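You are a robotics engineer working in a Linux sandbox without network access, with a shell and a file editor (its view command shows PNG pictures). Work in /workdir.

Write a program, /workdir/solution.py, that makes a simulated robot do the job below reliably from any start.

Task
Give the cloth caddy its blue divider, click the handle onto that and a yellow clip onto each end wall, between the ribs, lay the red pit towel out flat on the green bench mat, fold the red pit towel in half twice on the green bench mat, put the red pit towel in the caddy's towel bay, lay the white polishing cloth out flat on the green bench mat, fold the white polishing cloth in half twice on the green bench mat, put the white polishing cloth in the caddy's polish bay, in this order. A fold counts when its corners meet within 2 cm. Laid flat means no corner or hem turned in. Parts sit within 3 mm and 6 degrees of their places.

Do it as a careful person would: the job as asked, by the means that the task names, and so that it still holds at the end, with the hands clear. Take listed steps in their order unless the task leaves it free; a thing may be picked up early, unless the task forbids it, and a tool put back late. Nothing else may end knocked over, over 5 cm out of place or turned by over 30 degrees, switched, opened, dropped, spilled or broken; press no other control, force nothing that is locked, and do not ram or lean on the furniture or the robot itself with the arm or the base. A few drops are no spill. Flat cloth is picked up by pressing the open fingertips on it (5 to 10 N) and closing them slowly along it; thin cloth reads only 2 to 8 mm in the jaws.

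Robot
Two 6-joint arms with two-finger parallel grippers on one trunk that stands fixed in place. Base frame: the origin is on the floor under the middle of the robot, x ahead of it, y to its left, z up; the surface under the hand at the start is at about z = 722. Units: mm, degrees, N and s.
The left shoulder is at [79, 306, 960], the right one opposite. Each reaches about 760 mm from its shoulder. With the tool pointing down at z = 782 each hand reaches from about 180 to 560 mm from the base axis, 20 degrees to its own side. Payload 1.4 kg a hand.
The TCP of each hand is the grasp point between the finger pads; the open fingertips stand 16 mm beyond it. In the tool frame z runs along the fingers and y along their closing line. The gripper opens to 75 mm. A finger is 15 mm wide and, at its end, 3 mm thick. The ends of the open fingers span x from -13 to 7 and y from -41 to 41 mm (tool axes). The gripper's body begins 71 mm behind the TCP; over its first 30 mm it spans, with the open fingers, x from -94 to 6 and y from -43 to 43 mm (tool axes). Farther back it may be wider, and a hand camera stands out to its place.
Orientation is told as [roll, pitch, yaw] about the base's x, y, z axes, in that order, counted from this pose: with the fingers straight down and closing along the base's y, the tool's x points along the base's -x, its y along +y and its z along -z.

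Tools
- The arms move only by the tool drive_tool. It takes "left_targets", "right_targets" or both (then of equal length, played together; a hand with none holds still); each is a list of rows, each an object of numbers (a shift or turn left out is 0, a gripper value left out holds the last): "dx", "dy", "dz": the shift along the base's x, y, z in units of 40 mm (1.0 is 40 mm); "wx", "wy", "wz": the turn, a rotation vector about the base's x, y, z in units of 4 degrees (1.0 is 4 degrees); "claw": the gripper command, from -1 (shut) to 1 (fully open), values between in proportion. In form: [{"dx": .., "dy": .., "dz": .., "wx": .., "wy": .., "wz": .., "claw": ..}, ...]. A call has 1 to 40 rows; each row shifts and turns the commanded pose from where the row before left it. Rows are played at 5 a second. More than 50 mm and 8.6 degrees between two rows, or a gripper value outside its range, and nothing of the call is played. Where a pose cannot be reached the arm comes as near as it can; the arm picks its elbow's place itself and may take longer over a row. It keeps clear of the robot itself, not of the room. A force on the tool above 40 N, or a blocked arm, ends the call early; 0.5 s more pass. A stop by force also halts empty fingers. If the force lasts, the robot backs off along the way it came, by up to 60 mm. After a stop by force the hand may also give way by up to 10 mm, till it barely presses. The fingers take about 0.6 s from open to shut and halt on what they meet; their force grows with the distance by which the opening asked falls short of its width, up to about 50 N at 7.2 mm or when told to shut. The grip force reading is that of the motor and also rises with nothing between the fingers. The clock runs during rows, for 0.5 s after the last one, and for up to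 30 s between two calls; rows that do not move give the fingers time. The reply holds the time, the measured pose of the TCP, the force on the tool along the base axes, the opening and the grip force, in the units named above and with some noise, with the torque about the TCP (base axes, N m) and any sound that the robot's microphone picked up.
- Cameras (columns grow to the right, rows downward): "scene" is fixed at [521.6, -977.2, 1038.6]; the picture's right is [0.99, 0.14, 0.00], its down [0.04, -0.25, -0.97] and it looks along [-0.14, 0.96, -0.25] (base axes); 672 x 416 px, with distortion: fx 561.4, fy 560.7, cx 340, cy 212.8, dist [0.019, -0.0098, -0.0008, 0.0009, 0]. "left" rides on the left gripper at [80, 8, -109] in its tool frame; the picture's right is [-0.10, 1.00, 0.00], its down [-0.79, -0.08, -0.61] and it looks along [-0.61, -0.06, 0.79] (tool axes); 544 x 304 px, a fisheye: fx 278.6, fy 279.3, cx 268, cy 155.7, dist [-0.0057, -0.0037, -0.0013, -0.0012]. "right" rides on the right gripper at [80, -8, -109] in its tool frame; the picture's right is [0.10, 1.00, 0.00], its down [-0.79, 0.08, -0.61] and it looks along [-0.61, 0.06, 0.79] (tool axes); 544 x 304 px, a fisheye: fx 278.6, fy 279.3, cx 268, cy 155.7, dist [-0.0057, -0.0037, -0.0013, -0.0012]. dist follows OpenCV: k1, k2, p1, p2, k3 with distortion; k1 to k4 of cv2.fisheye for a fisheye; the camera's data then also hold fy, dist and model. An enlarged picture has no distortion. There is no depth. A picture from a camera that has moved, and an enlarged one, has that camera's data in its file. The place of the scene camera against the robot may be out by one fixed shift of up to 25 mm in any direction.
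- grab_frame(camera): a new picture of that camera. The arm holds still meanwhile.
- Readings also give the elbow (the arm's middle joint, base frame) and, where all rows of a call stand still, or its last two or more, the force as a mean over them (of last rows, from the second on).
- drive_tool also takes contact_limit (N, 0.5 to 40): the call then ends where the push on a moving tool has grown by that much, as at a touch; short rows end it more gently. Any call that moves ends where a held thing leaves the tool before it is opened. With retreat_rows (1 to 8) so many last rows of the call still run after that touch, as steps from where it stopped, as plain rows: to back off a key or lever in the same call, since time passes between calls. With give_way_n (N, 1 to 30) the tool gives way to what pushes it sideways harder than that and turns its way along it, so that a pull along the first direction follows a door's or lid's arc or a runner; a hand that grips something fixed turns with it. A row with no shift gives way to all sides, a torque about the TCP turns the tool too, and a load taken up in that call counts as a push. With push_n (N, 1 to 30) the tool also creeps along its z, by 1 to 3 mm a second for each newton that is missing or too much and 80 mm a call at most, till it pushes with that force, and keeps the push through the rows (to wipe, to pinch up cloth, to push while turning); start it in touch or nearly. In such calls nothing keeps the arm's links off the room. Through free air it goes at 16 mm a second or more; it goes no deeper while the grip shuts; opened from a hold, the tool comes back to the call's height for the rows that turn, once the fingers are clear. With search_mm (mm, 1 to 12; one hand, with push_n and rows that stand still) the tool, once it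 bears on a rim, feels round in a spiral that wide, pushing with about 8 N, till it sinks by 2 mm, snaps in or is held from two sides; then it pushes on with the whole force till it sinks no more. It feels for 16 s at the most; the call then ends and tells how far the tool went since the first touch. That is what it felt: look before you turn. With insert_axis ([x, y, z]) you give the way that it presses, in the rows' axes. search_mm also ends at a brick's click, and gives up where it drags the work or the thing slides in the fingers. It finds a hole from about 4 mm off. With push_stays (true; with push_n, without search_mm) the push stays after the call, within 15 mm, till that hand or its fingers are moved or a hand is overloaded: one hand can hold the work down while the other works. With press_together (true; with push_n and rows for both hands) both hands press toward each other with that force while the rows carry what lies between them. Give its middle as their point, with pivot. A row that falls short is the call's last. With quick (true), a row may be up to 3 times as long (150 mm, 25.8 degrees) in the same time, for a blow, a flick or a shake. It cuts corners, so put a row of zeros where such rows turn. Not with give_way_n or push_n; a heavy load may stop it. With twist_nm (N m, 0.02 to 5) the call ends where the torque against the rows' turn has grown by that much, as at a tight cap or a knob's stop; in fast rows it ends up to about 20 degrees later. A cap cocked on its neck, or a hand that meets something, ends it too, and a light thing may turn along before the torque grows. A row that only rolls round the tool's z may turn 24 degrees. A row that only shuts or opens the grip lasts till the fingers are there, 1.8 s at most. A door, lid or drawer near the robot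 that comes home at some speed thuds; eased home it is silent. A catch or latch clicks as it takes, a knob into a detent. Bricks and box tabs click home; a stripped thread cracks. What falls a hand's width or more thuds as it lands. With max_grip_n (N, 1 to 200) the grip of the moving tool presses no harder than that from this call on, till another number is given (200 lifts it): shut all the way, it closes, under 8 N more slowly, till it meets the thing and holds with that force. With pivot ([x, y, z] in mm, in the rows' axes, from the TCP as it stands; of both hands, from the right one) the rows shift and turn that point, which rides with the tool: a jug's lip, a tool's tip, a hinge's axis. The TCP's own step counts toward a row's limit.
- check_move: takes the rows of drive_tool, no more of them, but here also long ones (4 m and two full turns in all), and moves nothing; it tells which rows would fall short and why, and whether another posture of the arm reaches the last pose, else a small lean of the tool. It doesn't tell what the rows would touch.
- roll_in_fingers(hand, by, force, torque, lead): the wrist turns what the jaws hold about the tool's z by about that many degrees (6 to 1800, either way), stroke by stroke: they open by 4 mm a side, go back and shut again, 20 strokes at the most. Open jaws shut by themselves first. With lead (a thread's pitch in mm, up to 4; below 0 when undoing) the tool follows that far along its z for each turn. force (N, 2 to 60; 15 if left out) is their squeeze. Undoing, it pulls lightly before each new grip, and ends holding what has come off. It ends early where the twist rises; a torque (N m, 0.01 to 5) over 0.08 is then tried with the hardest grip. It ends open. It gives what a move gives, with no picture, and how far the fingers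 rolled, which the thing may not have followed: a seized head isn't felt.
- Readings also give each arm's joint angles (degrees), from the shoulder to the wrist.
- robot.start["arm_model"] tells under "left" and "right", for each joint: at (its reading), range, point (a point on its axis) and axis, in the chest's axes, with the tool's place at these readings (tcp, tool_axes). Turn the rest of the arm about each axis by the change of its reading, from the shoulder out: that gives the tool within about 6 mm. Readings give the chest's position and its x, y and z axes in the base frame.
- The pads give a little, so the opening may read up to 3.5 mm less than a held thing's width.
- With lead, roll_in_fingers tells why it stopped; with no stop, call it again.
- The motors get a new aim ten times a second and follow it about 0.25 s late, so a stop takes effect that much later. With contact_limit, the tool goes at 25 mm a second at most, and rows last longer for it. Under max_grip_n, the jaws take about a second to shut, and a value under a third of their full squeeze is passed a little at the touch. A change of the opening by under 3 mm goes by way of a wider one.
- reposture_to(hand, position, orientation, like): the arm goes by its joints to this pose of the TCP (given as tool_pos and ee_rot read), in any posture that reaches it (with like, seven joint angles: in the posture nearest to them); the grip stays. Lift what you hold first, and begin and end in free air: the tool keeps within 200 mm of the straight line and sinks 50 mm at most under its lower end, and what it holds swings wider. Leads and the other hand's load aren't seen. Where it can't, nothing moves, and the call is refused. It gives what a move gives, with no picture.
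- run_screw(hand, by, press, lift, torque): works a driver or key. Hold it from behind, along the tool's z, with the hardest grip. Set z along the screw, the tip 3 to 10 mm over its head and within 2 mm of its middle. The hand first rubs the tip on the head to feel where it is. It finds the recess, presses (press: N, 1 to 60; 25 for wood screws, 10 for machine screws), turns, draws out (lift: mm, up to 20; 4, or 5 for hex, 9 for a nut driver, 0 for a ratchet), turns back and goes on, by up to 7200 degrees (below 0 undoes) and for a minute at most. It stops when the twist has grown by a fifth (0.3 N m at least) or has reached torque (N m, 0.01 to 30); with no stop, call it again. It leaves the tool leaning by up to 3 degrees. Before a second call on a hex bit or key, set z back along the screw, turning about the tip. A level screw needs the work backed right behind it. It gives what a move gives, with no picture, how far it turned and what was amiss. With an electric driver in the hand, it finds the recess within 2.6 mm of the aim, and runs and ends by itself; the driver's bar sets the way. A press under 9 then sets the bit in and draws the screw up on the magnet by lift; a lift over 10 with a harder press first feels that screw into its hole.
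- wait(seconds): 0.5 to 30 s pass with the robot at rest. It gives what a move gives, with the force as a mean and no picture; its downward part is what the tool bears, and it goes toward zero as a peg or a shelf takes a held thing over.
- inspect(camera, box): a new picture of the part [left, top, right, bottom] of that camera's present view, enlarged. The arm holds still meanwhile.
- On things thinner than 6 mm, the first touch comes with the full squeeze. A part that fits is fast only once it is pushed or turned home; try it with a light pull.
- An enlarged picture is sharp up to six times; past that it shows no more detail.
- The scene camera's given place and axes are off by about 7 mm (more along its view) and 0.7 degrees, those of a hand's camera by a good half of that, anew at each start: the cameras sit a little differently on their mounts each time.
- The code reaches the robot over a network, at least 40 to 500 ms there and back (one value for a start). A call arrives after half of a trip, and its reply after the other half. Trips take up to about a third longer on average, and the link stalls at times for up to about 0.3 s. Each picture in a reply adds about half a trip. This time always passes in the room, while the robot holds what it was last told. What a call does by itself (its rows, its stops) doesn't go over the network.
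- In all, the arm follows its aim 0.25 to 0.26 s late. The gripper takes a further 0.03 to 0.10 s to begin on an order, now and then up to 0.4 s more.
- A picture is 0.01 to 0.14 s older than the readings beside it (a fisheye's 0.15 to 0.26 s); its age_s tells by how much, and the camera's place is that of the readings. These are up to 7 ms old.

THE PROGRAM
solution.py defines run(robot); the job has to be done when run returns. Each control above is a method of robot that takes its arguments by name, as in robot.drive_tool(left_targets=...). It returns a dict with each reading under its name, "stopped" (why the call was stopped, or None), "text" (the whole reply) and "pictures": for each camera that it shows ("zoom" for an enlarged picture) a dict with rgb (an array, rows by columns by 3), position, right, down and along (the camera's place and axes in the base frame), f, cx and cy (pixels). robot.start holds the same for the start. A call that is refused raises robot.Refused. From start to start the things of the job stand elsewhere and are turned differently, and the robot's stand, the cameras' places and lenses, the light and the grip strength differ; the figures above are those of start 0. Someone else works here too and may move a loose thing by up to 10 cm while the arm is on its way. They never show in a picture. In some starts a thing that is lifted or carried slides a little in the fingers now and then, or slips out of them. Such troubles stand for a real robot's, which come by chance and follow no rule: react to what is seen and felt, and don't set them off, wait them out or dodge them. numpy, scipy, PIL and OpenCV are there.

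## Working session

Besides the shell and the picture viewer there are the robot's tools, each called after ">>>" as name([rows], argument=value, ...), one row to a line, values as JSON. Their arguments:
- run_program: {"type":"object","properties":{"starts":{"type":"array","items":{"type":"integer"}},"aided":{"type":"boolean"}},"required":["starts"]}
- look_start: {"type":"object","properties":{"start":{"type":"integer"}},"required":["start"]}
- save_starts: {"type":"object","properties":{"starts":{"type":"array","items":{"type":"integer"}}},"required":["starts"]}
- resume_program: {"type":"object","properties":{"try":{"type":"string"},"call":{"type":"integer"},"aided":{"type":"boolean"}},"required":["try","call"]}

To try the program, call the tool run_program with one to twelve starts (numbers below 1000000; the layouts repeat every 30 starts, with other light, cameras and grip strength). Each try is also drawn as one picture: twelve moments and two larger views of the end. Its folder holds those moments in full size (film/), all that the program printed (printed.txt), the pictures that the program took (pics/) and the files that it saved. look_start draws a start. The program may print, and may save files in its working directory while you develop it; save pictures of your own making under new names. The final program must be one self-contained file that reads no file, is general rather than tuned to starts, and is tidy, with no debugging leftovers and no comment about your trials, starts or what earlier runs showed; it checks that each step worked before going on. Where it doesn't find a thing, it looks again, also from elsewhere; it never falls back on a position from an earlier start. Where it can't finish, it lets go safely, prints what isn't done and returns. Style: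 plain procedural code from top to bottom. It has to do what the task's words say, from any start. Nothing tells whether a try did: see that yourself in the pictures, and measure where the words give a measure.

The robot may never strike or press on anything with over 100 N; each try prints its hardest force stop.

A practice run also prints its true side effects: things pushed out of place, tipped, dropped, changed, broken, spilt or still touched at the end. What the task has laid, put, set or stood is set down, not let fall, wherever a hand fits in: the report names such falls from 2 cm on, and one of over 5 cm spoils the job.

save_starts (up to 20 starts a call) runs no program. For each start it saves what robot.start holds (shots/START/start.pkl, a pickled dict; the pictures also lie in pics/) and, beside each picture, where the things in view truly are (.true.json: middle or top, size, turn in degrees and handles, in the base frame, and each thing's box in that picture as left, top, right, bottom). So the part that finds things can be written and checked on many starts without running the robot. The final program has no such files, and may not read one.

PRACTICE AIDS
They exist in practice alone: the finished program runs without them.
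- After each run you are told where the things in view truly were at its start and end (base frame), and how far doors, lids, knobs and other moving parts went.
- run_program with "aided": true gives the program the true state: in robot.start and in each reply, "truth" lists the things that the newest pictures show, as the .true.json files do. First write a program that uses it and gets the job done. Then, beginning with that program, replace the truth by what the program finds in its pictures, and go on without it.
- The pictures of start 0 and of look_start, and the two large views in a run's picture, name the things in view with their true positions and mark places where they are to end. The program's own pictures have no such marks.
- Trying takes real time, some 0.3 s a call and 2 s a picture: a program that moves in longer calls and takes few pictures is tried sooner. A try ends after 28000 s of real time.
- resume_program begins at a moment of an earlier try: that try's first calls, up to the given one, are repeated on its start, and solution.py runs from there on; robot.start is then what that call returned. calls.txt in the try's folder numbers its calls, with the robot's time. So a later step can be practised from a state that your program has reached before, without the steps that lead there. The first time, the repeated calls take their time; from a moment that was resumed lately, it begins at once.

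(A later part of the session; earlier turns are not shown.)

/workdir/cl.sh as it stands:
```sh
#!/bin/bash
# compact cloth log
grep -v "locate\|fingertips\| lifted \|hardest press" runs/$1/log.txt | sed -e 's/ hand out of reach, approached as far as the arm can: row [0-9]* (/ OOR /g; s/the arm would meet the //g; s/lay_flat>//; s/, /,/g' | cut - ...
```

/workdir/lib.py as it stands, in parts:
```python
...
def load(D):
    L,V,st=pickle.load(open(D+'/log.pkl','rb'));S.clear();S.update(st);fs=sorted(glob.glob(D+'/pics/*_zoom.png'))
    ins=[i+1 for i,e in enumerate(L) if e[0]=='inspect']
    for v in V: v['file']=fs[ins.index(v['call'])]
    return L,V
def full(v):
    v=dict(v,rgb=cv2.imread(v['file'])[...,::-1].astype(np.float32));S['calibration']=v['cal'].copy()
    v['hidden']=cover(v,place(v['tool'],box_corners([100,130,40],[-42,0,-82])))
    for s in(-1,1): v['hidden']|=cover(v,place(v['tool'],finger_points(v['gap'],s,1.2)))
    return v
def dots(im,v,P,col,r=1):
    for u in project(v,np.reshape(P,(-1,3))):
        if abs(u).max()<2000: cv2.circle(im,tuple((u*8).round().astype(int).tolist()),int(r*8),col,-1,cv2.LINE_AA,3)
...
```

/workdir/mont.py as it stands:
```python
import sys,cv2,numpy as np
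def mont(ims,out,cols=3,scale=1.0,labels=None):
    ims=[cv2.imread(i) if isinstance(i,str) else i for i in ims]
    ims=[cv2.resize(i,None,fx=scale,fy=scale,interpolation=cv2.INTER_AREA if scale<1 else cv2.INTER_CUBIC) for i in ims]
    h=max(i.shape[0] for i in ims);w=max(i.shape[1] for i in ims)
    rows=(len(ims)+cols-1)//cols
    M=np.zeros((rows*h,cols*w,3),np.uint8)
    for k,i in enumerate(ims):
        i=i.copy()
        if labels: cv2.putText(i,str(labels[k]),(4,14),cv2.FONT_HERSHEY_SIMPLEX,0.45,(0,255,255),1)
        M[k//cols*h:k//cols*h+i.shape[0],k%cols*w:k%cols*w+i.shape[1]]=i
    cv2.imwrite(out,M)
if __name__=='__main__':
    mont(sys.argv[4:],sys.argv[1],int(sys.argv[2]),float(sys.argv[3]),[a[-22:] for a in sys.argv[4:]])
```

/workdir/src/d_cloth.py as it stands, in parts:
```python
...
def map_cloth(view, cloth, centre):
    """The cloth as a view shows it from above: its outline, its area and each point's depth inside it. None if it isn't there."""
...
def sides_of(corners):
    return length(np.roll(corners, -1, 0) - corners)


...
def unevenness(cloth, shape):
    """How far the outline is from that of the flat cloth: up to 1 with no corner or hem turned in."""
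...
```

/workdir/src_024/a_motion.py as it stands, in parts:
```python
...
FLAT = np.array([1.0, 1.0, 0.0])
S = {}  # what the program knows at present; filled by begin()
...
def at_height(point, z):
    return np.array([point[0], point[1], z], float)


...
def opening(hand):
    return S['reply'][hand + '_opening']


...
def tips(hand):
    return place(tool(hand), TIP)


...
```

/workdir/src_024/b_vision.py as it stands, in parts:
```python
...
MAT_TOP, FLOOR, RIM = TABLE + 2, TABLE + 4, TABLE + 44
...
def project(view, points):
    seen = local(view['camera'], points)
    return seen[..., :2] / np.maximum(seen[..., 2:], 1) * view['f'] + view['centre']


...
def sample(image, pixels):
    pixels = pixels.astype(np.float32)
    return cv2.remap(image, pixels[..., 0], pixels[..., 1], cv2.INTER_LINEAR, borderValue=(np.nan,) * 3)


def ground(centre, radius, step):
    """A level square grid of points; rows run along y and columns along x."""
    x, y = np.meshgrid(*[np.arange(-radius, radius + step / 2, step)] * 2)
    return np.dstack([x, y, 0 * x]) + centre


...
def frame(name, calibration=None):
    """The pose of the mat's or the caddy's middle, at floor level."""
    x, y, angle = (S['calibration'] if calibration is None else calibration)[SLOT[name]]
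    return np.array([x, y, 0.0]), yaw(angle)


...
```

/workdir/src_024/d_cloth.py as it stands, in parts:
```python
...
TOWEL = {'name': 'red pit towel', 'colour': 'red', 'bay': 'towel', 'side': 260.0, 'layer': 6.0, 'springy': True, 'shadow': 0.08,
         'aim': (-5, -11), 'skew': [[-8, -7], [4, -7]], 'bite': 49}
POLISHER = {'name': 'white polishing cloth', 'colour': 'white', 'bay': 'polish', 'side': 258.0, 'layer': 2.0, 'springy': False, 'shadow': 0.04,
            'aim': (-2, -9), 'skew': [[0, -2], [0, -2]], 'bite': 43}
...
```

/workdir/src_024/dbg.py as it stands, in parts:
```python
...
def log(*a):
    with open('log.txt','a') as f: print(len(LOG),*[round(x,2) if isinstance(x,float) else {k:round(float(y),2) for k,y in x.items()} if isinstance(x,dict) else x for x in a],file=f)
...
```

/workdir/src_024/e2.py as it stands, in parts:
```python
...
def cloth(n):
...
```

```bash
cd /workdir; ./cl.sh 021_start198 120 | grep -E "op |SHAPE|spread|tidy|pair|EXC" | sed 's/  */ /g; s/\.[0-9]\([] ]\)/\1/g' | awk '{printf "%s | ", $0} /SHAPE/{print ""}' | cut -c1-260 | head -40; cat s1.py | head -30
```

```text
30 SHAPE 0.49 True stray 19.83 [192 122 208 222] | 
30 true open 0.48 top 777 own [[166,-236,1],[131,-327,3],[333,-321,2],[304,-157,2]] d [97,202,166,159,187,242] | 30 --- op 0 46.7 | 37 SHAPE 0.69 True stray inf [251 256 251 256] | 
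37 true open 0.71 top 759 own [[101,-156,3],[142,-260,1],[273,-38,1],[35,33,3]] d [111,257,248,200,208,311] | 37 --- op 1 67.4 | 37 pair 0.55 4.93 3 2 | 41 spread 230 46 away False 160 | 45 SHAPE 0.87 True stray 3.22 [217 254 234 259] | 
45 true open 0.89 top 754 own [[142,157,6],[164,-101,4],[-41,-117,18],[-32,125,9]] d [258,205,242,176,329,299] | 45 --- op 2 97.8 | 45 tidy [ 7 40 2 27] 1 80 13.22 | 52 SHAPE 0.58 True stray 7.84 [144 256 168 244] | 
52 true open 0 top 765 own [[145,156,8],[173,-95,4],[39,-111,16],[47,128,9]] d [252,134,239,101,287,256] | 52 tidy back [ 9 122 8 98] | 60 SHAPE 0.74 True stray 5.24 [201 255 190 252] | 
60 true open 0.75 top 759 own [[144,156,6],[172,-95,4],[-13,-121,3],[-55,125,16]] d [252,186,249,201,318,316] | 60 --- op 3 132.6 | 60 pair 0.88 3.61 3 2 | 63 spread 238.43 50 away True 100 | 69 SHAPE 0.88 True stray 5 [228 256 233 251] | 
69 true open 0.87 top 753 own [[-117,136,3],[-117,-122,3],[78,-124,22],[67,122,16]] d [258,195,246,184,325,305] | 69 --- op 4 160.0 | 69 tidy [ 2 28 4 29] 3 73.45 12.3 | 78 SHAPE 0.64 True stray 11.38 [165 259 175 245] | 
78 true open 0.64 top 754 own [[-125,135,3],[-133,-117,3],[26,-122,13],[2,119,17]] d [252,159,242,128,298,271] | 78 tidy back [ 9 85 8 95] | 82 TEXT do>tidy>pull_out>draw_along>send ['stopped in row 4 (left hand): the force on the tool passed its limit at 40 N
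87 true open 0.77 top 752 own [[-125,135,3],[-133,-117,3],[32,-125,8],[91,113,8]] d [252,165,245,217,303,321] | 87 --- op 5 200.0 | 87 pair 0.91 3.68 0 1 | 90 spread 248.04 51.72 away True 88 | 94 SHAPE 0.95 True stray 21.26 [268 251 236 261] | 
94 true open 0.96 top 750 own [[126,130,7],[147,-124,3],[-65,-121,3],[-132,110,3]] d [254,212,240,258,315,364] | 94 --- op 6 226.4 | 94 tidy [ 3 46 20 2] 1 80 36.6 | 101 SHAPE 0.67 True stray 21.12 [189 239 172 264] | 
101 true open 0.68 top 754 own [[125,130,7],[153,-120,3],[0,-124,3],[-52,110,3]] d [251,153,239,178,283,308] | 101 tidy back [ 10 106 18 73] | 111 SHAPE 0.92 True stray 8.11 [266 255 219 255] | 
111 true open 0.94 top 744 own [[119,103,7],[81,-153,3],[-134,-112,6],[-134,136,4]] d [258,218,248,255,332,360] | 111 --- op 7 262.6 | 111 tidy [ 3 36 11 10] 1 80 63.49 | 118 SHAPE 0.68 True stray 16.92 [185 238 183 264] | 
118 true open 0.69 top 757 own [[119,103,7],[88,-152,3],[-65,-123,9],[-49,122,4]] d [256,155,245,169,291,306] | 118 tidy back [ 15 102 11 74] | 127 SHAPE 0.92 True stray 11.53 [251 254 230 259] | 
127 true open 0.93 top 750 own [[118,103,7],[89,-153,3],[-130,-116,16],[-120,132,4]] d [257,222,248,239,330,353] | 127 --- op 8 294.1 | 127 tidy [ 9 34 13 16] 1 80 63.42 | 134 SHAPE 0.74 True stray 18.15 [172 253 227 252] | 
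134 true open 0.75 top 754 own [[118,103,7],[89,-153,3],[-111,-102,12],[-27,132,4]] d [257,206,248,147,307,307] | 134 tidy back [19 91 24 61] | 144 SHAPE 0.89 True stray 14.73 [264 246 215 265] | 
144 true open 0.91 top 747 own [[118,103,7],[88,-153,3],[-110,-106,10],[-137,128,4]] d [257,203,235,256,309,359] | 144 --- op 9 333.4 | 144 pair 0.99 3 0 1 | 147 spread 239.19 50.49 away False 83 | 151 SHAPE 0.82 True stray 16.34 [224 260 209 245] | 
151 true open 0.81 top 749 own [[-31,139,11],[-31,-119,17],[108,-115,11],[160,129,7]] d [258,139,249,191,289,313] | 151 --- op 10 358.7 | 151 pair 0.31 7.87 -1 3 | 151 pair 0.38 3.64 -1 -1 | 154 spread 241.55 50.18 away True 91 | 158 SHAPE 0.76 True stray 18.6
158 true open 0.75 top 750 own [[126,130,3],[139,-117,9],[-36,-118,12],[-82,123,4]] d [247,175,245,208,296,326] | 158 --- op 11 386.2 | 158 pair 0.71 3.78 3 2 | 163 spread 246.88 48.96 away True 101 | 167 SHAPE 0.93 True stray 12.68 [277 257 212 264] | 
167 true open 0.93 top 748 own [[-116,92,8],[-77,-161,3],[103,-111,19],[138,130,3]] d [255,186,243,256,298,361] | 167 --- op 12 415.6 | 167 tidy [ 2 6 8 49] 3 80 18.0 | 174 SHAPE 0.64 True stray 17.77 [211 259 137 252] | 
174 true open 0.64 top 763 own [[-118,92,6],[-82,-160,3],[29,-122,19],[61,118,6]] d [254,117,242,180,259,312] | 174 tidy back [ 11 72 13 124] | 181 SHAPE 0.79 True stray 11.12 [272 259 161 257] | 
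181 true open 0.79 top 752 own [[-117,96,8],[-64,-155,3],[67,-113,18],[136,125,3]] d [256,137,247,254,278,344] | 181 --- op 13 450.7 | 181 pair 1.01 3.62 0 1 | 184 spread 253.97 50.56 away True 102 | 188 SHAPE 0.78 True stray 15.96 [243 260 169 258] | 
188 true open 0.78 top 748 own [[64,131,9],[77,-126,9],[-30,-106,9],[-129,108,6]] d [257,108,235,194,254,311] | 188 --- op 14 476.7 | 188 pair 0.65 3.61 -1 -1 | 191 spread 234.51 50.03 away False 95 | 195 SHAPE 0.74 True stray 21.31 [192 262 202 243] | 
195 true open 0.74 top 752 own [[-56,138,16],[-74,-116,5],[93,-109,19],[135,127,3]] d [254,167,239,191,288,320] | 195 --- op 15 507.2 | 195 pair 0.63 4.02 3 2 | 200 spread 223.29 49.49 away False 82 | 204 SHAPE 0 True stray 7.23 [225 254 195 256] | 
204 true open 0.81 top 750 own [[153,112,3],[124,-146,9],[-41,-115,20],[-38,134,11]] d [259,167,249,192,298,323] | 204 EXC Traceback (most recent call last): | 
from lib import *
C=[]
for d in sorted(sum([glob.glob(f'runs/{b}_start*') for b in sys.argv[1:]],[])):
    L,Vs=load(d)
    for i,v in enumerate(Vs[:-1]):
        if 'cloth' in v and 'cal' in v and 'order' in v['cloth'] and 'look_closer' in Vs[i+1]['who']:
            c=dict(v['cloth']);c.update(TOWEL if c['colour']=='red' else POLISHER);j=i+1
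            while j+1<len(Vs) and 'look_closer' in Vs[j+1]['who']: j+=1
            if 'cal' not in Vs[j]: continue
            shape=map_cloth(full(v),c,at_height(c['outline'].mean(0),MAT_TOP+1+2*c['layer']));w=full(Vs[j])
            strip=[x for x in Vs[:i] if 'cloth' in x and 'square_up' in x['who']][-1]['cloth']
            w['rgb']=w['rgb'].astype(np.uint8);shape.pop('view');shape['g0']=shape.pop('grid')[220,220];shape.pop('creases');shape['depth']=shape['depth'].astype(np.float16)
            C.append(dict(name=d[6:8]+'_'+d[14:]+':%d'%v['call'],view=w,shape=shape,cloth=c,O=np.array(c['own'])[c['order']],strip=strip['outline'],O0=np.array(strip['own'])[c['order']],cal=v['cal']))
pickle.dump(C,open('/tmp/stacks.pkl','wb'));print(len(C))
```

```bash
cd /workdir; cat > u4.py <<'E'
from lib import *
b=sys.argv[1];ims=[];names=[]
for a in sys.argv[3:]:
    s,cs=a.split(':');L,Vs=load(f'runs/{b}_start{s}')
    for v in Vs:
        if 'cloth' in v and (cs=='all' or ('-' in cs and int(cs.split('-')[0])<=v['call']<=int(cs.split('-')[1])) or str(v['call']) in cs.split(',')):
            im=cv2.imread(v['file'])
            for p,col in zip(v['cloth'].get('own',[]),[(255,0,0),(0,255,0),(0,255,255),(255,0,255)]): dots(im,v,p,col,4)
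            for p,q in v['pinches']: dots(im,v,np.linspace(p,q,12),(0,0,0),1.5);dots(im,v,p,(0,0,0),3.5)
            ims.append(im);names.append(s+':%d'%v['call'])
n=int(sys.argv[2]);mont(ims,'v/a.png',n,min(.8,2.7/n),names)
E
python3 u4.py 021 6 198:45-204
```

```text
(no output)
```

View /workdir/v/a.png

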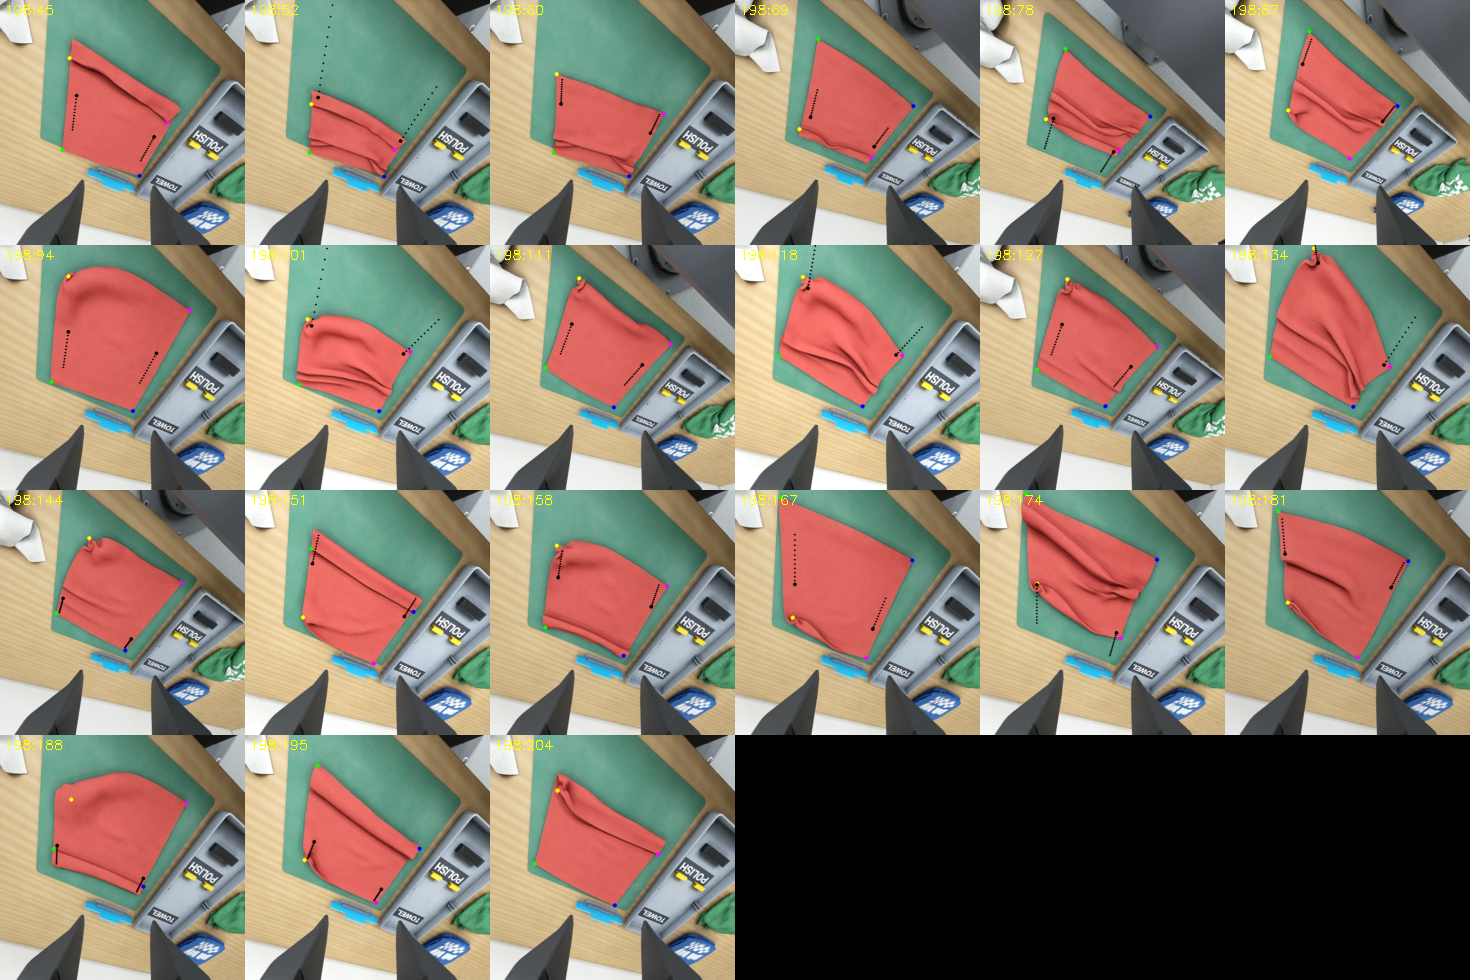

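```bash
cd /workdir; cat > u5.py <<'E'
from lib import *
ims=[];names=[]
for d in sorted(sum([glob.glob(f'runs/{b}_start*') for b in sys.argv[2:]],[])):
    if not os.path.exists(d+'/log.pkl'): continue
    L,Vs=load(d);Cs=[v for v in Vs if 'cloth' in v and 'cal' in v];seq=''
    for i,v in enumerate(Cs):
        if v['call']>=len(L): break
        who=L[v['call']][4].split('>');cl=v['cloth'];cloth=TOWEL if cl['springy'] else POLISHER
        k=[w for w in who if w in('tidy','push_in','pull_out','spread','pull_in','drag_out','first_fold')]
        code={'tidy,push_in':'Ti','tidy,pull_out':'To','pull_out':'o','spread':'S','pull_in':'P','drag_out':'D','first_fold':'FOLD'}.get(','.join(k))
        if code: seq+='%d%s '%(100*cl['truth']['lies_open'],code)
        if code and code[0]=='T' and 'tidy' not in v['who'] and cloth['colour']==sys.argv[1] and '198' not in d:
            w=full(v);g=ground(at_height(cl['outline'].mean(0),MAT_TOP+3),160,1.6);im=np.nan_to_num(sample(w['rgb'],project(w,g)))[...,::-1].astype(np.uint8);ims.append(np.ascontiguousarray(im));names.append(d[-3:]+':%d'%v['call'])
    print(d[6:8],d[-3:],cloth['colour'][0],seq)
mont(ims[:40],'v/a.png',8,.9,names[:40])
E
python3 u5.py white 020 021
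```

```text
20 150 r 40P 93S 100FOLD 49D 45S 45S 81S 99To 100To 100FOLD 45D 36S 35S 60S 100FOLD 34D 46S 
20 151 w 26P 33S 56o 60S 74S 64o 79S 60o 69S 59o 68S 69o 76S 74o 79S 70o 86Ti 67To 94FOLD 
20 154 r 51P 71S 99Ti 86To 100FOLD 
20 156 w 38P 93S 99FOLD 48D 37S 50S 74S 100FOLD 24P 50S 70S 89o 82Ti 70To 100To 100To 100FOLD 
20 157 r 27P 49S 59o 57S 85o 84Ti 69To 94Ti 72To 100FOLD 51P 57S 99Ti 92To 100FOLD 28D 49S 82S 82S 82S 82S 82S 82S 82S 82S 82S 
20 158 r 49P 68S 100FOLD 26D 41S 74S 65S 100FOLD 51D 41S 53S 93To 100o 99o 99FOLD 51D 43S 81S 100FOLD 
20 161 r 25P 47S 59o 64S 87o 88Ti 72To 97FOLD 54P 60S 61S 100FOLD 23D 46S 55S 
20 162 r 
20 167 w 26P 48S 46S 48D 36S 64o 68S 82o 93To 98o 100FOLD 35D 35S 74S 78o 89S 76o 90Ti 69To 87Ti 62To 82S 
20 174 r 51P 69S 97To 100o 100FOLD 49D 43S 68S 100Ti 93To 100FOLD 24D 31S 73S 99To 100o 99FOLD 
20 175 r 25P 53S 44S 44D 36S 70S 85o 93Ti 69To 98FOLD 47P 70D 63S 64S 90S 100FOLD 28D 38S 
20 179 w 25P 51S 69S 65o 72S 57o 53S 81o 84Ti 70To 97FOLD 35D 36S 57o 70S 85o 85To 84To 89S 82o 80S 72o 81S 89Ti 69To 92To 98o 98FOLD 
21 180 r 40P 93S 87Ti 60To 72S 99FOLD 24D 20D 30D 42S 53S 56S 100FOLD 27D 28S 38S 59S 81To 84To 84Ti 54To 
21 181 w 26P 32S 77S 76S 81Ti 64To 92Ti 67To 94FOLD 23D 34S 37S 76S 77Ti 64To 92Ti 70To 94FOLD 
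21 184 r 51P 71S 93Ti 81To 100FOLD 28D 26S 28S 43S 100FOLD 26D 31S 56S 65S 98FOLD 
21 186 r 38P 93S 100FOLD 27D 49S 69S 99Ti 92To 100FOLD 25D 37S 54S 47S 99FOLD 
21 187 w 27P 49S 75S 80S 89Ti 72To 98FOLD 24D 24S 23S 28S 40S 50S 51S 77S 94Ti 78To 99Ti 86To 98FOLD 
21 191 w 25P 47S 60S 88Ti 75To 100FOLD 25D 22S 42S 67S 84Ti 71To 98Ti 85To 99FOLD 25D 28S 38S 65S 88Ti 69To 99FOLD 
21 198 r 48P 71S 89Ti 60To 75S 87Ti 64To 77S 96Ti 68To 94Ti 69To 93Ti 75To 91S 81S 75S 93Ti 64To 79S 78S 74S 
21 202 r 55P 67S 83Ti 59To 84S 87Ti 59To 90Ti 63To 99FOLD 27D 36S 35S 60S 49S 81Ti 57To 67S 41S 47D 45S 51S 
21 204 r 51P 64S 87Ti 69To 92To 95To 100o 99FOLD 25D 28S 39S 62S 100FOLD 26D 46S 100Ti 88To 100FOLD 
21 205 w 25P 64S 84Ti 69To 96To 100o 99FOLD 27D 46S 84Ti 68To 94To 97To 100FOLD 25D 45S 37S 32D 48S 48S 78Ti 70To 93To 89To 95To 89To 96S 90Ti 66To 
21 208 r 52P 70S 96Ti 85To 97o 100FOLD 22D 24P 40S 53S 59S 100FOLD 34D 44S 79S 90S 100FOLD 
21 209 w 25P 51S 46S 94To 99To 100FOLD 27D 51S 59S 85Ti 74To 98FOLD 27D 51S 60S 51D 46S 47S 52S 
```

View /workdir/v/a.png

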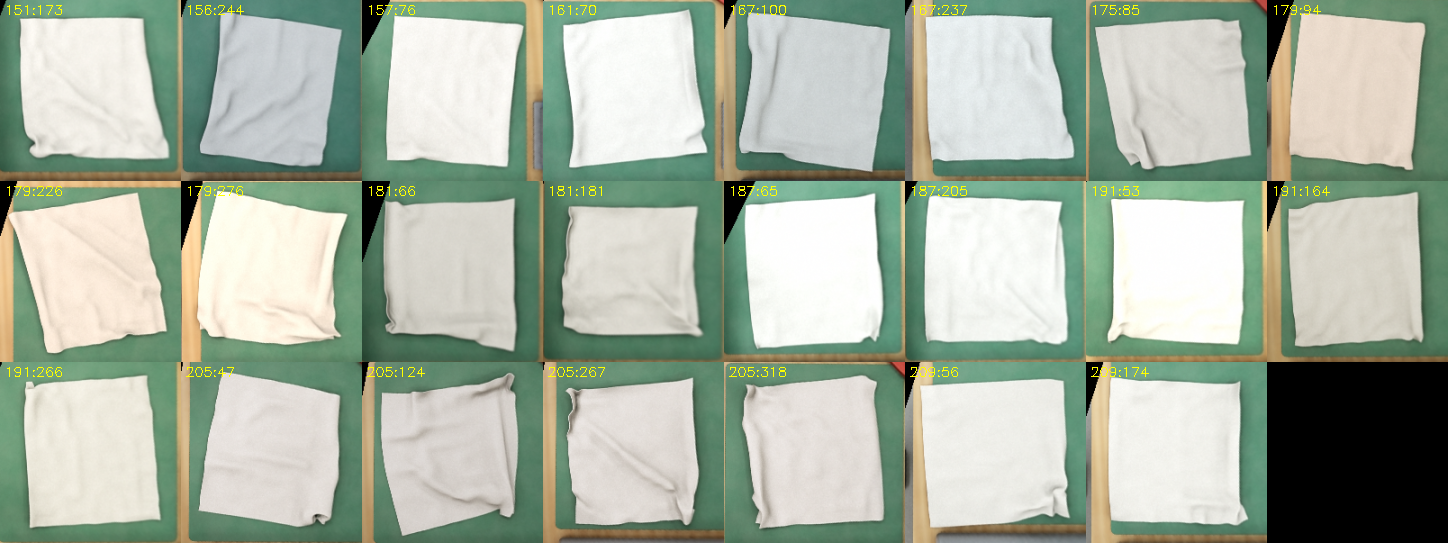

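```bash
cd /workdir; cat > u6.py <<'E'
from lib import *
ims=[];names=[]
for d in sorted(sum([glob.glob(f'runs/{b}_start*') for b in sys.argv[1:]],[])):
    if not os.path.exists(d+'/log.pkl'): continue
    L,Vs=load(d);Cs=[v for v in Vs if 'cloth' in v and 'cal' in v]
    for i,v in enumerate(Cs):
        if v['call']>=len(L): break
        who=L[v['call']][4];cl=v['cloth'];cloth=TOWEL if cl['springy'] else POLISHER;t=cl['truth']
        a='first_fold' in who and t['lies_open']<.985;b='tidy' in who and 'tidy' not in v['who'] and cloth['springy'] and '198' not in d
        if a or b:
            w=full(v);g=ground(at_height(cl['outline'].mean(0),MAT_TOP+3),160,1.6);im=np.ascontiguousarray(np.nan_to_num(sample(w['rgb'],project(w,g)))[...,::-1].astype(np.uint8))
            for p in cl['own']: cv2.circle(im,tuple(((p-g[0,0])[:2]/1.6).round().astype(int).tolist()),2,(255,0,0),-1)
            sh=map_cloth(w,cloth,at_height(cl['outline'].mean(0),MAT_TOP+1+cloth['layer']/2))
            if a: print(d[-3:],v['call'],t['lies_open'],round(sh['open'],3),round(unevenness(cloth,sh),2),t['top_z'],sides_of(cl['own']*FLAT).round())
            ims.append((b,im,d[-3:]+':%d %d'%(v['call'],100*t['lies_open'])))
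ims.sort(key=lambda x:x[0]);mont([x[1] for x in ims],'v/a.png',8,.9,[x[2] for x in ims])
E
python3 u6.py 020 021
```

```text
151 192 0.94 0.955 1.33 739.0 [246.0 237.0 250.0 252.0]
161 85 0.97 0.984 0.92 743.0 [256.0 238.0 249.0 254.0]
175 100 0.98 0.982 0.76 733.0 [251.0 249.0 256.0 252.0]
179 108 0.97 0.971 1.19 737.0 [246.0 253.0 246.0 251.0]
179 304 0.98 0.992 1.12 733.0 [251.0 256.0 251.0 255.0]
181 94 0.94 0.965 0.93 741.0 [252.0 250.0 250.0 249.0]
181 210 0.94 0.961 1.16 745.0 [247.0 251.0 250.0 246.0]
184 259 0.98 0.969 0.9 732.0 [251.0 257.0 259.0 252.0]
187 79 0.98 0.982 0.88 738.0 [252.0 252.0 254.0 247.0]
187 236 0.98 0.994 1.08 735.0 [252.0 252.0 255.0 255.0]
209 188 0.98 0.977 0.89 734.0 [255.0 254.0 252.0 254.0]
```

View /workdir/v/a.png

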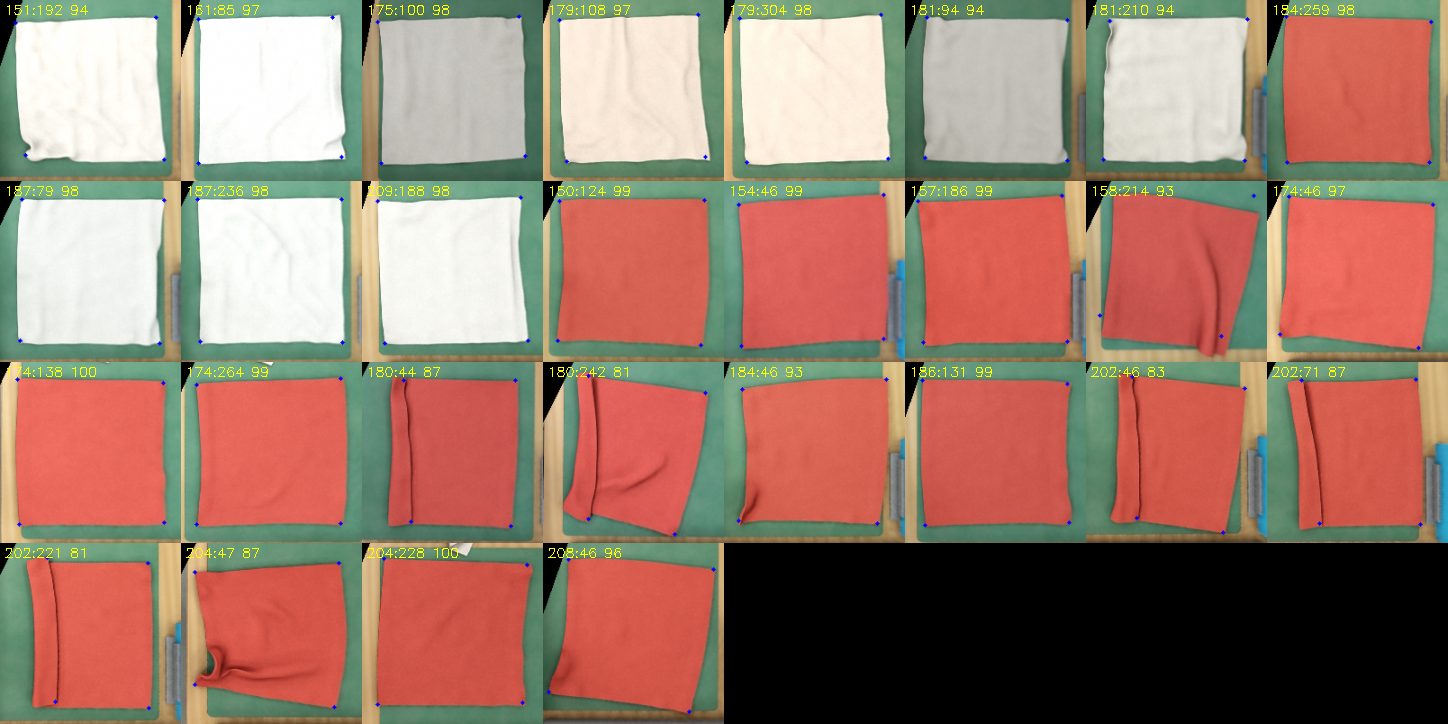

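```bash
cd /workdir; f(){ sed -n '/^def spread/,/^def /p;/^def drop_cloth/,/^def /p;/^def tip_pinches/,/^def /p;/^def lay(/,/^def /p;/^def pinch_up/,/^def /p' $1; }; diff <(f runs/020_start150/solution.py) <(f runs/021_start180/solution.py); for b in 020 021; do for d in runs/${b}_start*[02468]; do echo -n "${d: -3}: "; grep -E "^[0-9]+ (spread|  true|placed)" $d/log.txt | grep -A2 -E "spread 2[0-5]" | grep -v "^--" | sed -E 's/^[0-9]+ spread ([0-9]+)[.0-9]* ([0-9]+)[.0-9]* away (.).*/| \3 in\2/; s/^[0-9]+   true open ([0-9.]+).*/=\1/; s/^[0-9]+ placed \[\(\[(-?[0-9]+), -?[0-9]+, (-?[0-9]+)\], ([0-9]+)[.0-9]*\), \(\[-?[0-9]+, -?[0-9]+, (-?[0-9]+)\], ([0-9]+).*/z\2,\4 o\3,\5/' | tr '\n' ' '; echo; done; done
```

```text
69c69
<     Springy cloth is turned over, so that the pinched hem ends on top and flips open. Limp cloth is left with a pleat to be pulled out."""
---
>     Springy cloth is turned over, so that the pinched hem ends on top and flips open."""
96,98c96
<     pleat = not cloth['springy'] and width > 205
<     middle = on_mat(np.clip((430 if away else 412) - frame('mat')[0][0], -24, 24), 5, 46 if pleat else 20)
<     middle += way * (cloth['side'] / 2 - inset - (32 if pleat else 10))
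---
>     middle = on_mat(np.clip((430 if away else 412) - frame('mat')[0][0], -24, 24), 5, 20) + way * (cloth['side'] / 2 - inset - 10)
102,104c100
<     if pleat:
<         shift_hands(SIDE, -20 * way - 30 * UP, 14)
<     drop_cloth(list(SIDE), 32, (-20 if pleat else 28) * way)
---
>     drop_cloth(list(SIDE), 32, 28 * way)
150: | F in49 z20,19 o4,3 =1.0 | F in53 z24,22 o3,4 =0.81 | F in48 z17,20 o4,4 =0.99 | T in49 z20,20 o4,3 =1.0 | F in50 z16,19 o4,3 =0.98 
154: | F in43 z17,18 o4,3 =0.99 
156: | F in51 z19,20 o3,3 =0.99 | T in55 z19,23 o8,3 =0.5 | T in45 z28,21 o3,5 =0.74 | T in50 z18,19 o4,4 =1.0 | F in51 z46,43 o2,2 =0.89 
158: | F in49 z18,18 o3,3 =1.0 | T in51 z21,22 o5,4 =0.74 | F in49 z16,20 o4,4 =0.65 | F in49 z19,19 o3,3 =1.0 | F in48 z16,18 o4,3 =0.93 | F in30 z23,19 o4,2 =0.81 | F in50 z18,19 o3,5 =1.0 
162: 
174: | F in45 z21,20 o4,4 =0.97 | T in50 z24,23 o6,3 =0.68 | T in49 z22,21 o3,3 =1.0 | F in49 z18,18 o4,3 =0.99 
180: | F in50 z18,20 o3,3 =0.87 | F in50 z20,20 o3,3 =0.99 | T in49 z27,22 o5,4 =0.53 | F in50 z23,21 o5,5 =0.56 | F in50 z19,20 o4,3 =1.0 | T in51 z24,23 o12,6 =0.38 | F in26 z18,20 o6,4 =0.81 
184: | F in47 z19,19 o4,3 =0.93 | F in8 z23,22 o4,7 =0.29 | F in36 z19,19 o5,6 =0.43 | T in51 z20,19 o4,4 =1.0 | T in50 z20,20 o7,7 =0.65 | T in49 z19,19 o4,4 =0.98 
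186: | F in45 z19,19 o4,3 =1.0 | F in51 z19,17 o5,2 =0.69 | T in51 z20,19 o4,4 =0.99 | F in48 z22,18 o8,6 =0.54 | F in49 z21,18 o6,8 =0.47 | F in42 z16,16 o4,3 =0.99 
198: | F in46 z16,20 o4,3 =0.89 | T in50 z17,20 o4,3 =0.87 | T in51 z21,27 o3,3 =0.96 | F in50 z14,28 o9,3 =0.81 | T in50 z20,28 o7,6 =0.75 | T in48 z21,29 o4,2 =0.93 | T in50 z20,28 o4,3 =0.78 | F in50 z19,28 o5,6 =0.74 | F in49 z20,26 o4,5 =0.81 
202: | F in49 z21,18 o5,4 =0.83 | F in49 z18,19 o3,3 =0.87 | F in49 z19,20 o4,5 =0.81 | T in50 =0.41 | T in51 z23,21 o8,5 =0.47 | F in31 z17,20 o4,4 =0.51 | F in53 z21,19 o5,3 =0.65 
204: | F in48 z18,18 o3,3 =1.0 | T in49 z19,19 o3,5 =1.0 
208: | F in26 z18,19 o4,3 =0.96 | T in41 z20,21 o4,6 =0.59 | T in50 z23,21 o4,4 =1.0 | T in43 z20,19 o6,4 =0.79 | T in51 z19,19 o4,4 =1.0 
```

```bash
cd /workdir; cat > u7.py <<'E'
from lib import *
for d in sorted(glob.glob(f'runs/{sys.argv[1]}_start*')):
    L,Vs=load(d);name=sys.argv[2]
    for i,e in enumerate(L):
        if 'stow' in e[4].split('>') and 'truth' in e[2]:
            t=[t for t in e[2]['truth'] if t['name'].startswith(name) and 'own_corners' in t]
            cl=[v['cloth'] for v in Vs if v['call']<=i and 'order' in v.get('cloth',{})]
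            if not t or not cl or not cl[-1]['name'].startswith(name): continue
            if 'stow' not in L[i-1][4]: print(d[-3:],i)
            m=[t for t in e[2]['truth'] if t['name']=='green bench mat']
            S['reply']=e[2];S['command']=e[3];S['calibration']=e[7];off=frame('mat')[0]-np.array(m[0]['top'])*FLAT
            o=np.array(t[0]['own_corners'])[cl[-1]['order']]+off;p=tips('right');B=np.array([[0,-1,0],[-1,0,0],[0,0,1]])
            print('  ',e[4].split('>')[-2][:8].ljust(8),'z%3d'%(p[2]-724),'o%2d'%opening('right'),' '.join('%d,%d,%d'%tuple(x) for x in ((o-p)@B.T).round()))
E
python3 u7.py 021 white | head -75
```

```text
181 138
   approach z 11 o58 22,53,-10 33,45,-3 26,45,1 -66,48,5
   pinch_up z  7 o14 33,32,8 27,26,29 22,24,26 -45,40,8
   pinch_up z 19 o 7 24,30,11 22,26,25 16,28,20 -43,35,-5
   carried  z212 o 5 21,32,10 19,30,24 13,32,20 -36,34,-36
   stow     z 17 o 6 19,36,10 14,35,24 12,33,20 -45,36,1
   drop_clo z 77 o64 10,48,-77 17,40,-69 9,44,-65 -71,51,-59
181 262
   approach z 11 o59 18,25,-10 5,53,-9 17,49,-2 11,54,-4
   pinch_up z  5 o13 11,9,10 13,48,21 16,37,33 8,47,33
   pinch_up z 18 o 5 11,8,7 18,38,11 24,30,20 9,40,33
   carried  z198 o 5 16,7,-1 33,29,-12 36,27,-3 28,40,5
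   stow     z 20 o 5 14,7,0 24,21,-14 27,32,-1 14,43,24
   drop_clo z 75 o65 10,21,-68 8,38,-72 10,54,-62 1,58,-66
187 121
   approach z  9 o58 14,25,-8 18,21,-7 18,26,-8 23,23,8
   pinch_up z  6 o13 13,21,-2 10,17,2 8,19,7 12,15,28
   pinch_up z 19 o 5 2,22,-6 5,15,0 -4,22,10 9,10,19
   carried  z194 o 5 5,22,-6 7,15,0 -2,23,9 11,9,18
   stow     z 16 o 5 6,22,-6 8,16,0 0,23,9 12,10,18
   drop_clo z 76 o65 1,29,-75 4,25,-74 0,33,-74 18,17,-69
187 290
   approach z 10 o59 19,13,-9 15,18,-9 44,-6,-9 15,25,-9
   pinch_up z  6 o13 12,11,-4 11,16,3 25,-13,-5 14,24,18
   pinch_up z 19 o 6 5,11,-8 3,14,-4 13,-15,-19 9,25,20
   carried  z197 o 6 1,8,-15 2,13,-12 4,-21,-18 16,32,3
   stow     z 21 o 6 3,12,-12 3,16,-8 6,-17,-18 13,31,14
   drop_clo z 79 o65 1,9,-77 1,15,-75 -6,-20,-77 13,26,-68
191 119
   approach z 13 o59 14,45,-12 7,47,-11 22,50,-7 7,51,-5
   pinch_up z  6 o13 27,29,12 22,34,18 34,32,23 15,47,29
   pinch_up z 21 o 4 21,28,-11 25,29,5 32,23,21 4,44,35
   carried  z200 o 4 23,21,-13 26,26,5 34,19,12 -13,42,37
   stow     z 19 o 4 22,27,-12 27,27,4 36,15,12 10,44,35
   drop_clo z 80 o65 16,38,-79 18,40,-78 33,32,-79 17,54,-68
191 225
   approach z 11 o59 22,19,-9 19,20,-8 29,28,-2 24,24,1
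   pinch_up z  7 o12 14,17,0 10,18,3 24,21,2 10,16,38
   pinch_up z 21 o 7 13,12,-8 11,12,-3 25,15,0 9,13,39
   carried  z196 o 7 13,12,-9 12,11,-3 25,15,-1 13,12,39
   stow     z 17 o 7 10,17,-10 10,13,-5 24,15,-2 11,13,38
   drop_clo z 79 o65 4,24,-79 4,26,-73 20,31,-75 22,23,-51
191 317
   approach z 14 o59 20,23,-13 11,28,-10 35,24,-12 14,31,-1
   pinch_up z  6 o 9 14,16,-6 13,12,3 15,3,6 -4,28,34
   pinch_up z 21 o 5 17,6,-13 8,15,1 18,5,-1 -4,25,33
   carried  z203 o 5 11,-2,-19 5,14,-8 16,2,-8 9,40,15
   stow     z 22 o 5 11,6,-20 10,14,-9 17,7,-10 4,35,25
   drop_clo z 76 o65 1,5,-73 1,27,-68 17,16,-71 5,41,-53
205 209
   approach z  8 o59 8,53,-8 0,53,-7 16,53,-3 2,50,4
   pinch_up z  5 o12 29,34,-4 19,44,18 22,38,35 6,47,34
   pinch_up z 20 o 4 23,32,-16 13,41,17 19,41,29 2,48,30
   carried  z196 o 5 33,15,-6 28,31,11 26,38,26 -4,45,32
   stow     z 14 o 5 19,27,-14 17,40,17 24,41,28 9,48,31
   drop_clo z 77 o65 0,38,-76 8,52,-66 20,53,-64 10,57,-52
209 141
   approach z  9 o59 7,39,-9 7,39,-8 21,39,-3 -9,49,-7
   pinch_up z  6 o 9 13,28,15 11,35,16 13,31,36 11,50,19
   pinch_up z 20 o 3 4,29,12 1,38,10 -3,32,36 -7,49,24
   carried  z214 o 3 7,32,6 3,40,8 -5,34,33 -17,53,16
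   stow     z 17 o 3 6,30,12 4,38,14 -6,30,36 -2,51,23
   drop_clo z 80 o64 4,46,-79 5,50,-78 24,44,-76 1,65,-76
209 225
   approach z 12 o58 11,45,-11 3,46,-9 21,31,1 -4,53,-6
   pinch_up z  6 o 5 7,21,13 0,23,19 -12,9,37 -13,38,34
   pinch_up z 18 o 4 6,24,12 2,29,18 -9,11,37 -8,50,24
   carried  z207 o 4 5,26,9 0,32,15 -6,14,36 -12,52,20
   stow     z 16 o 4 9,25,9 6,30,16 -5,12,36 1,51,21
   drop_clo z 77 o65 7,35,-74 8,44,-72 23,28,-56 5,60,-69
```

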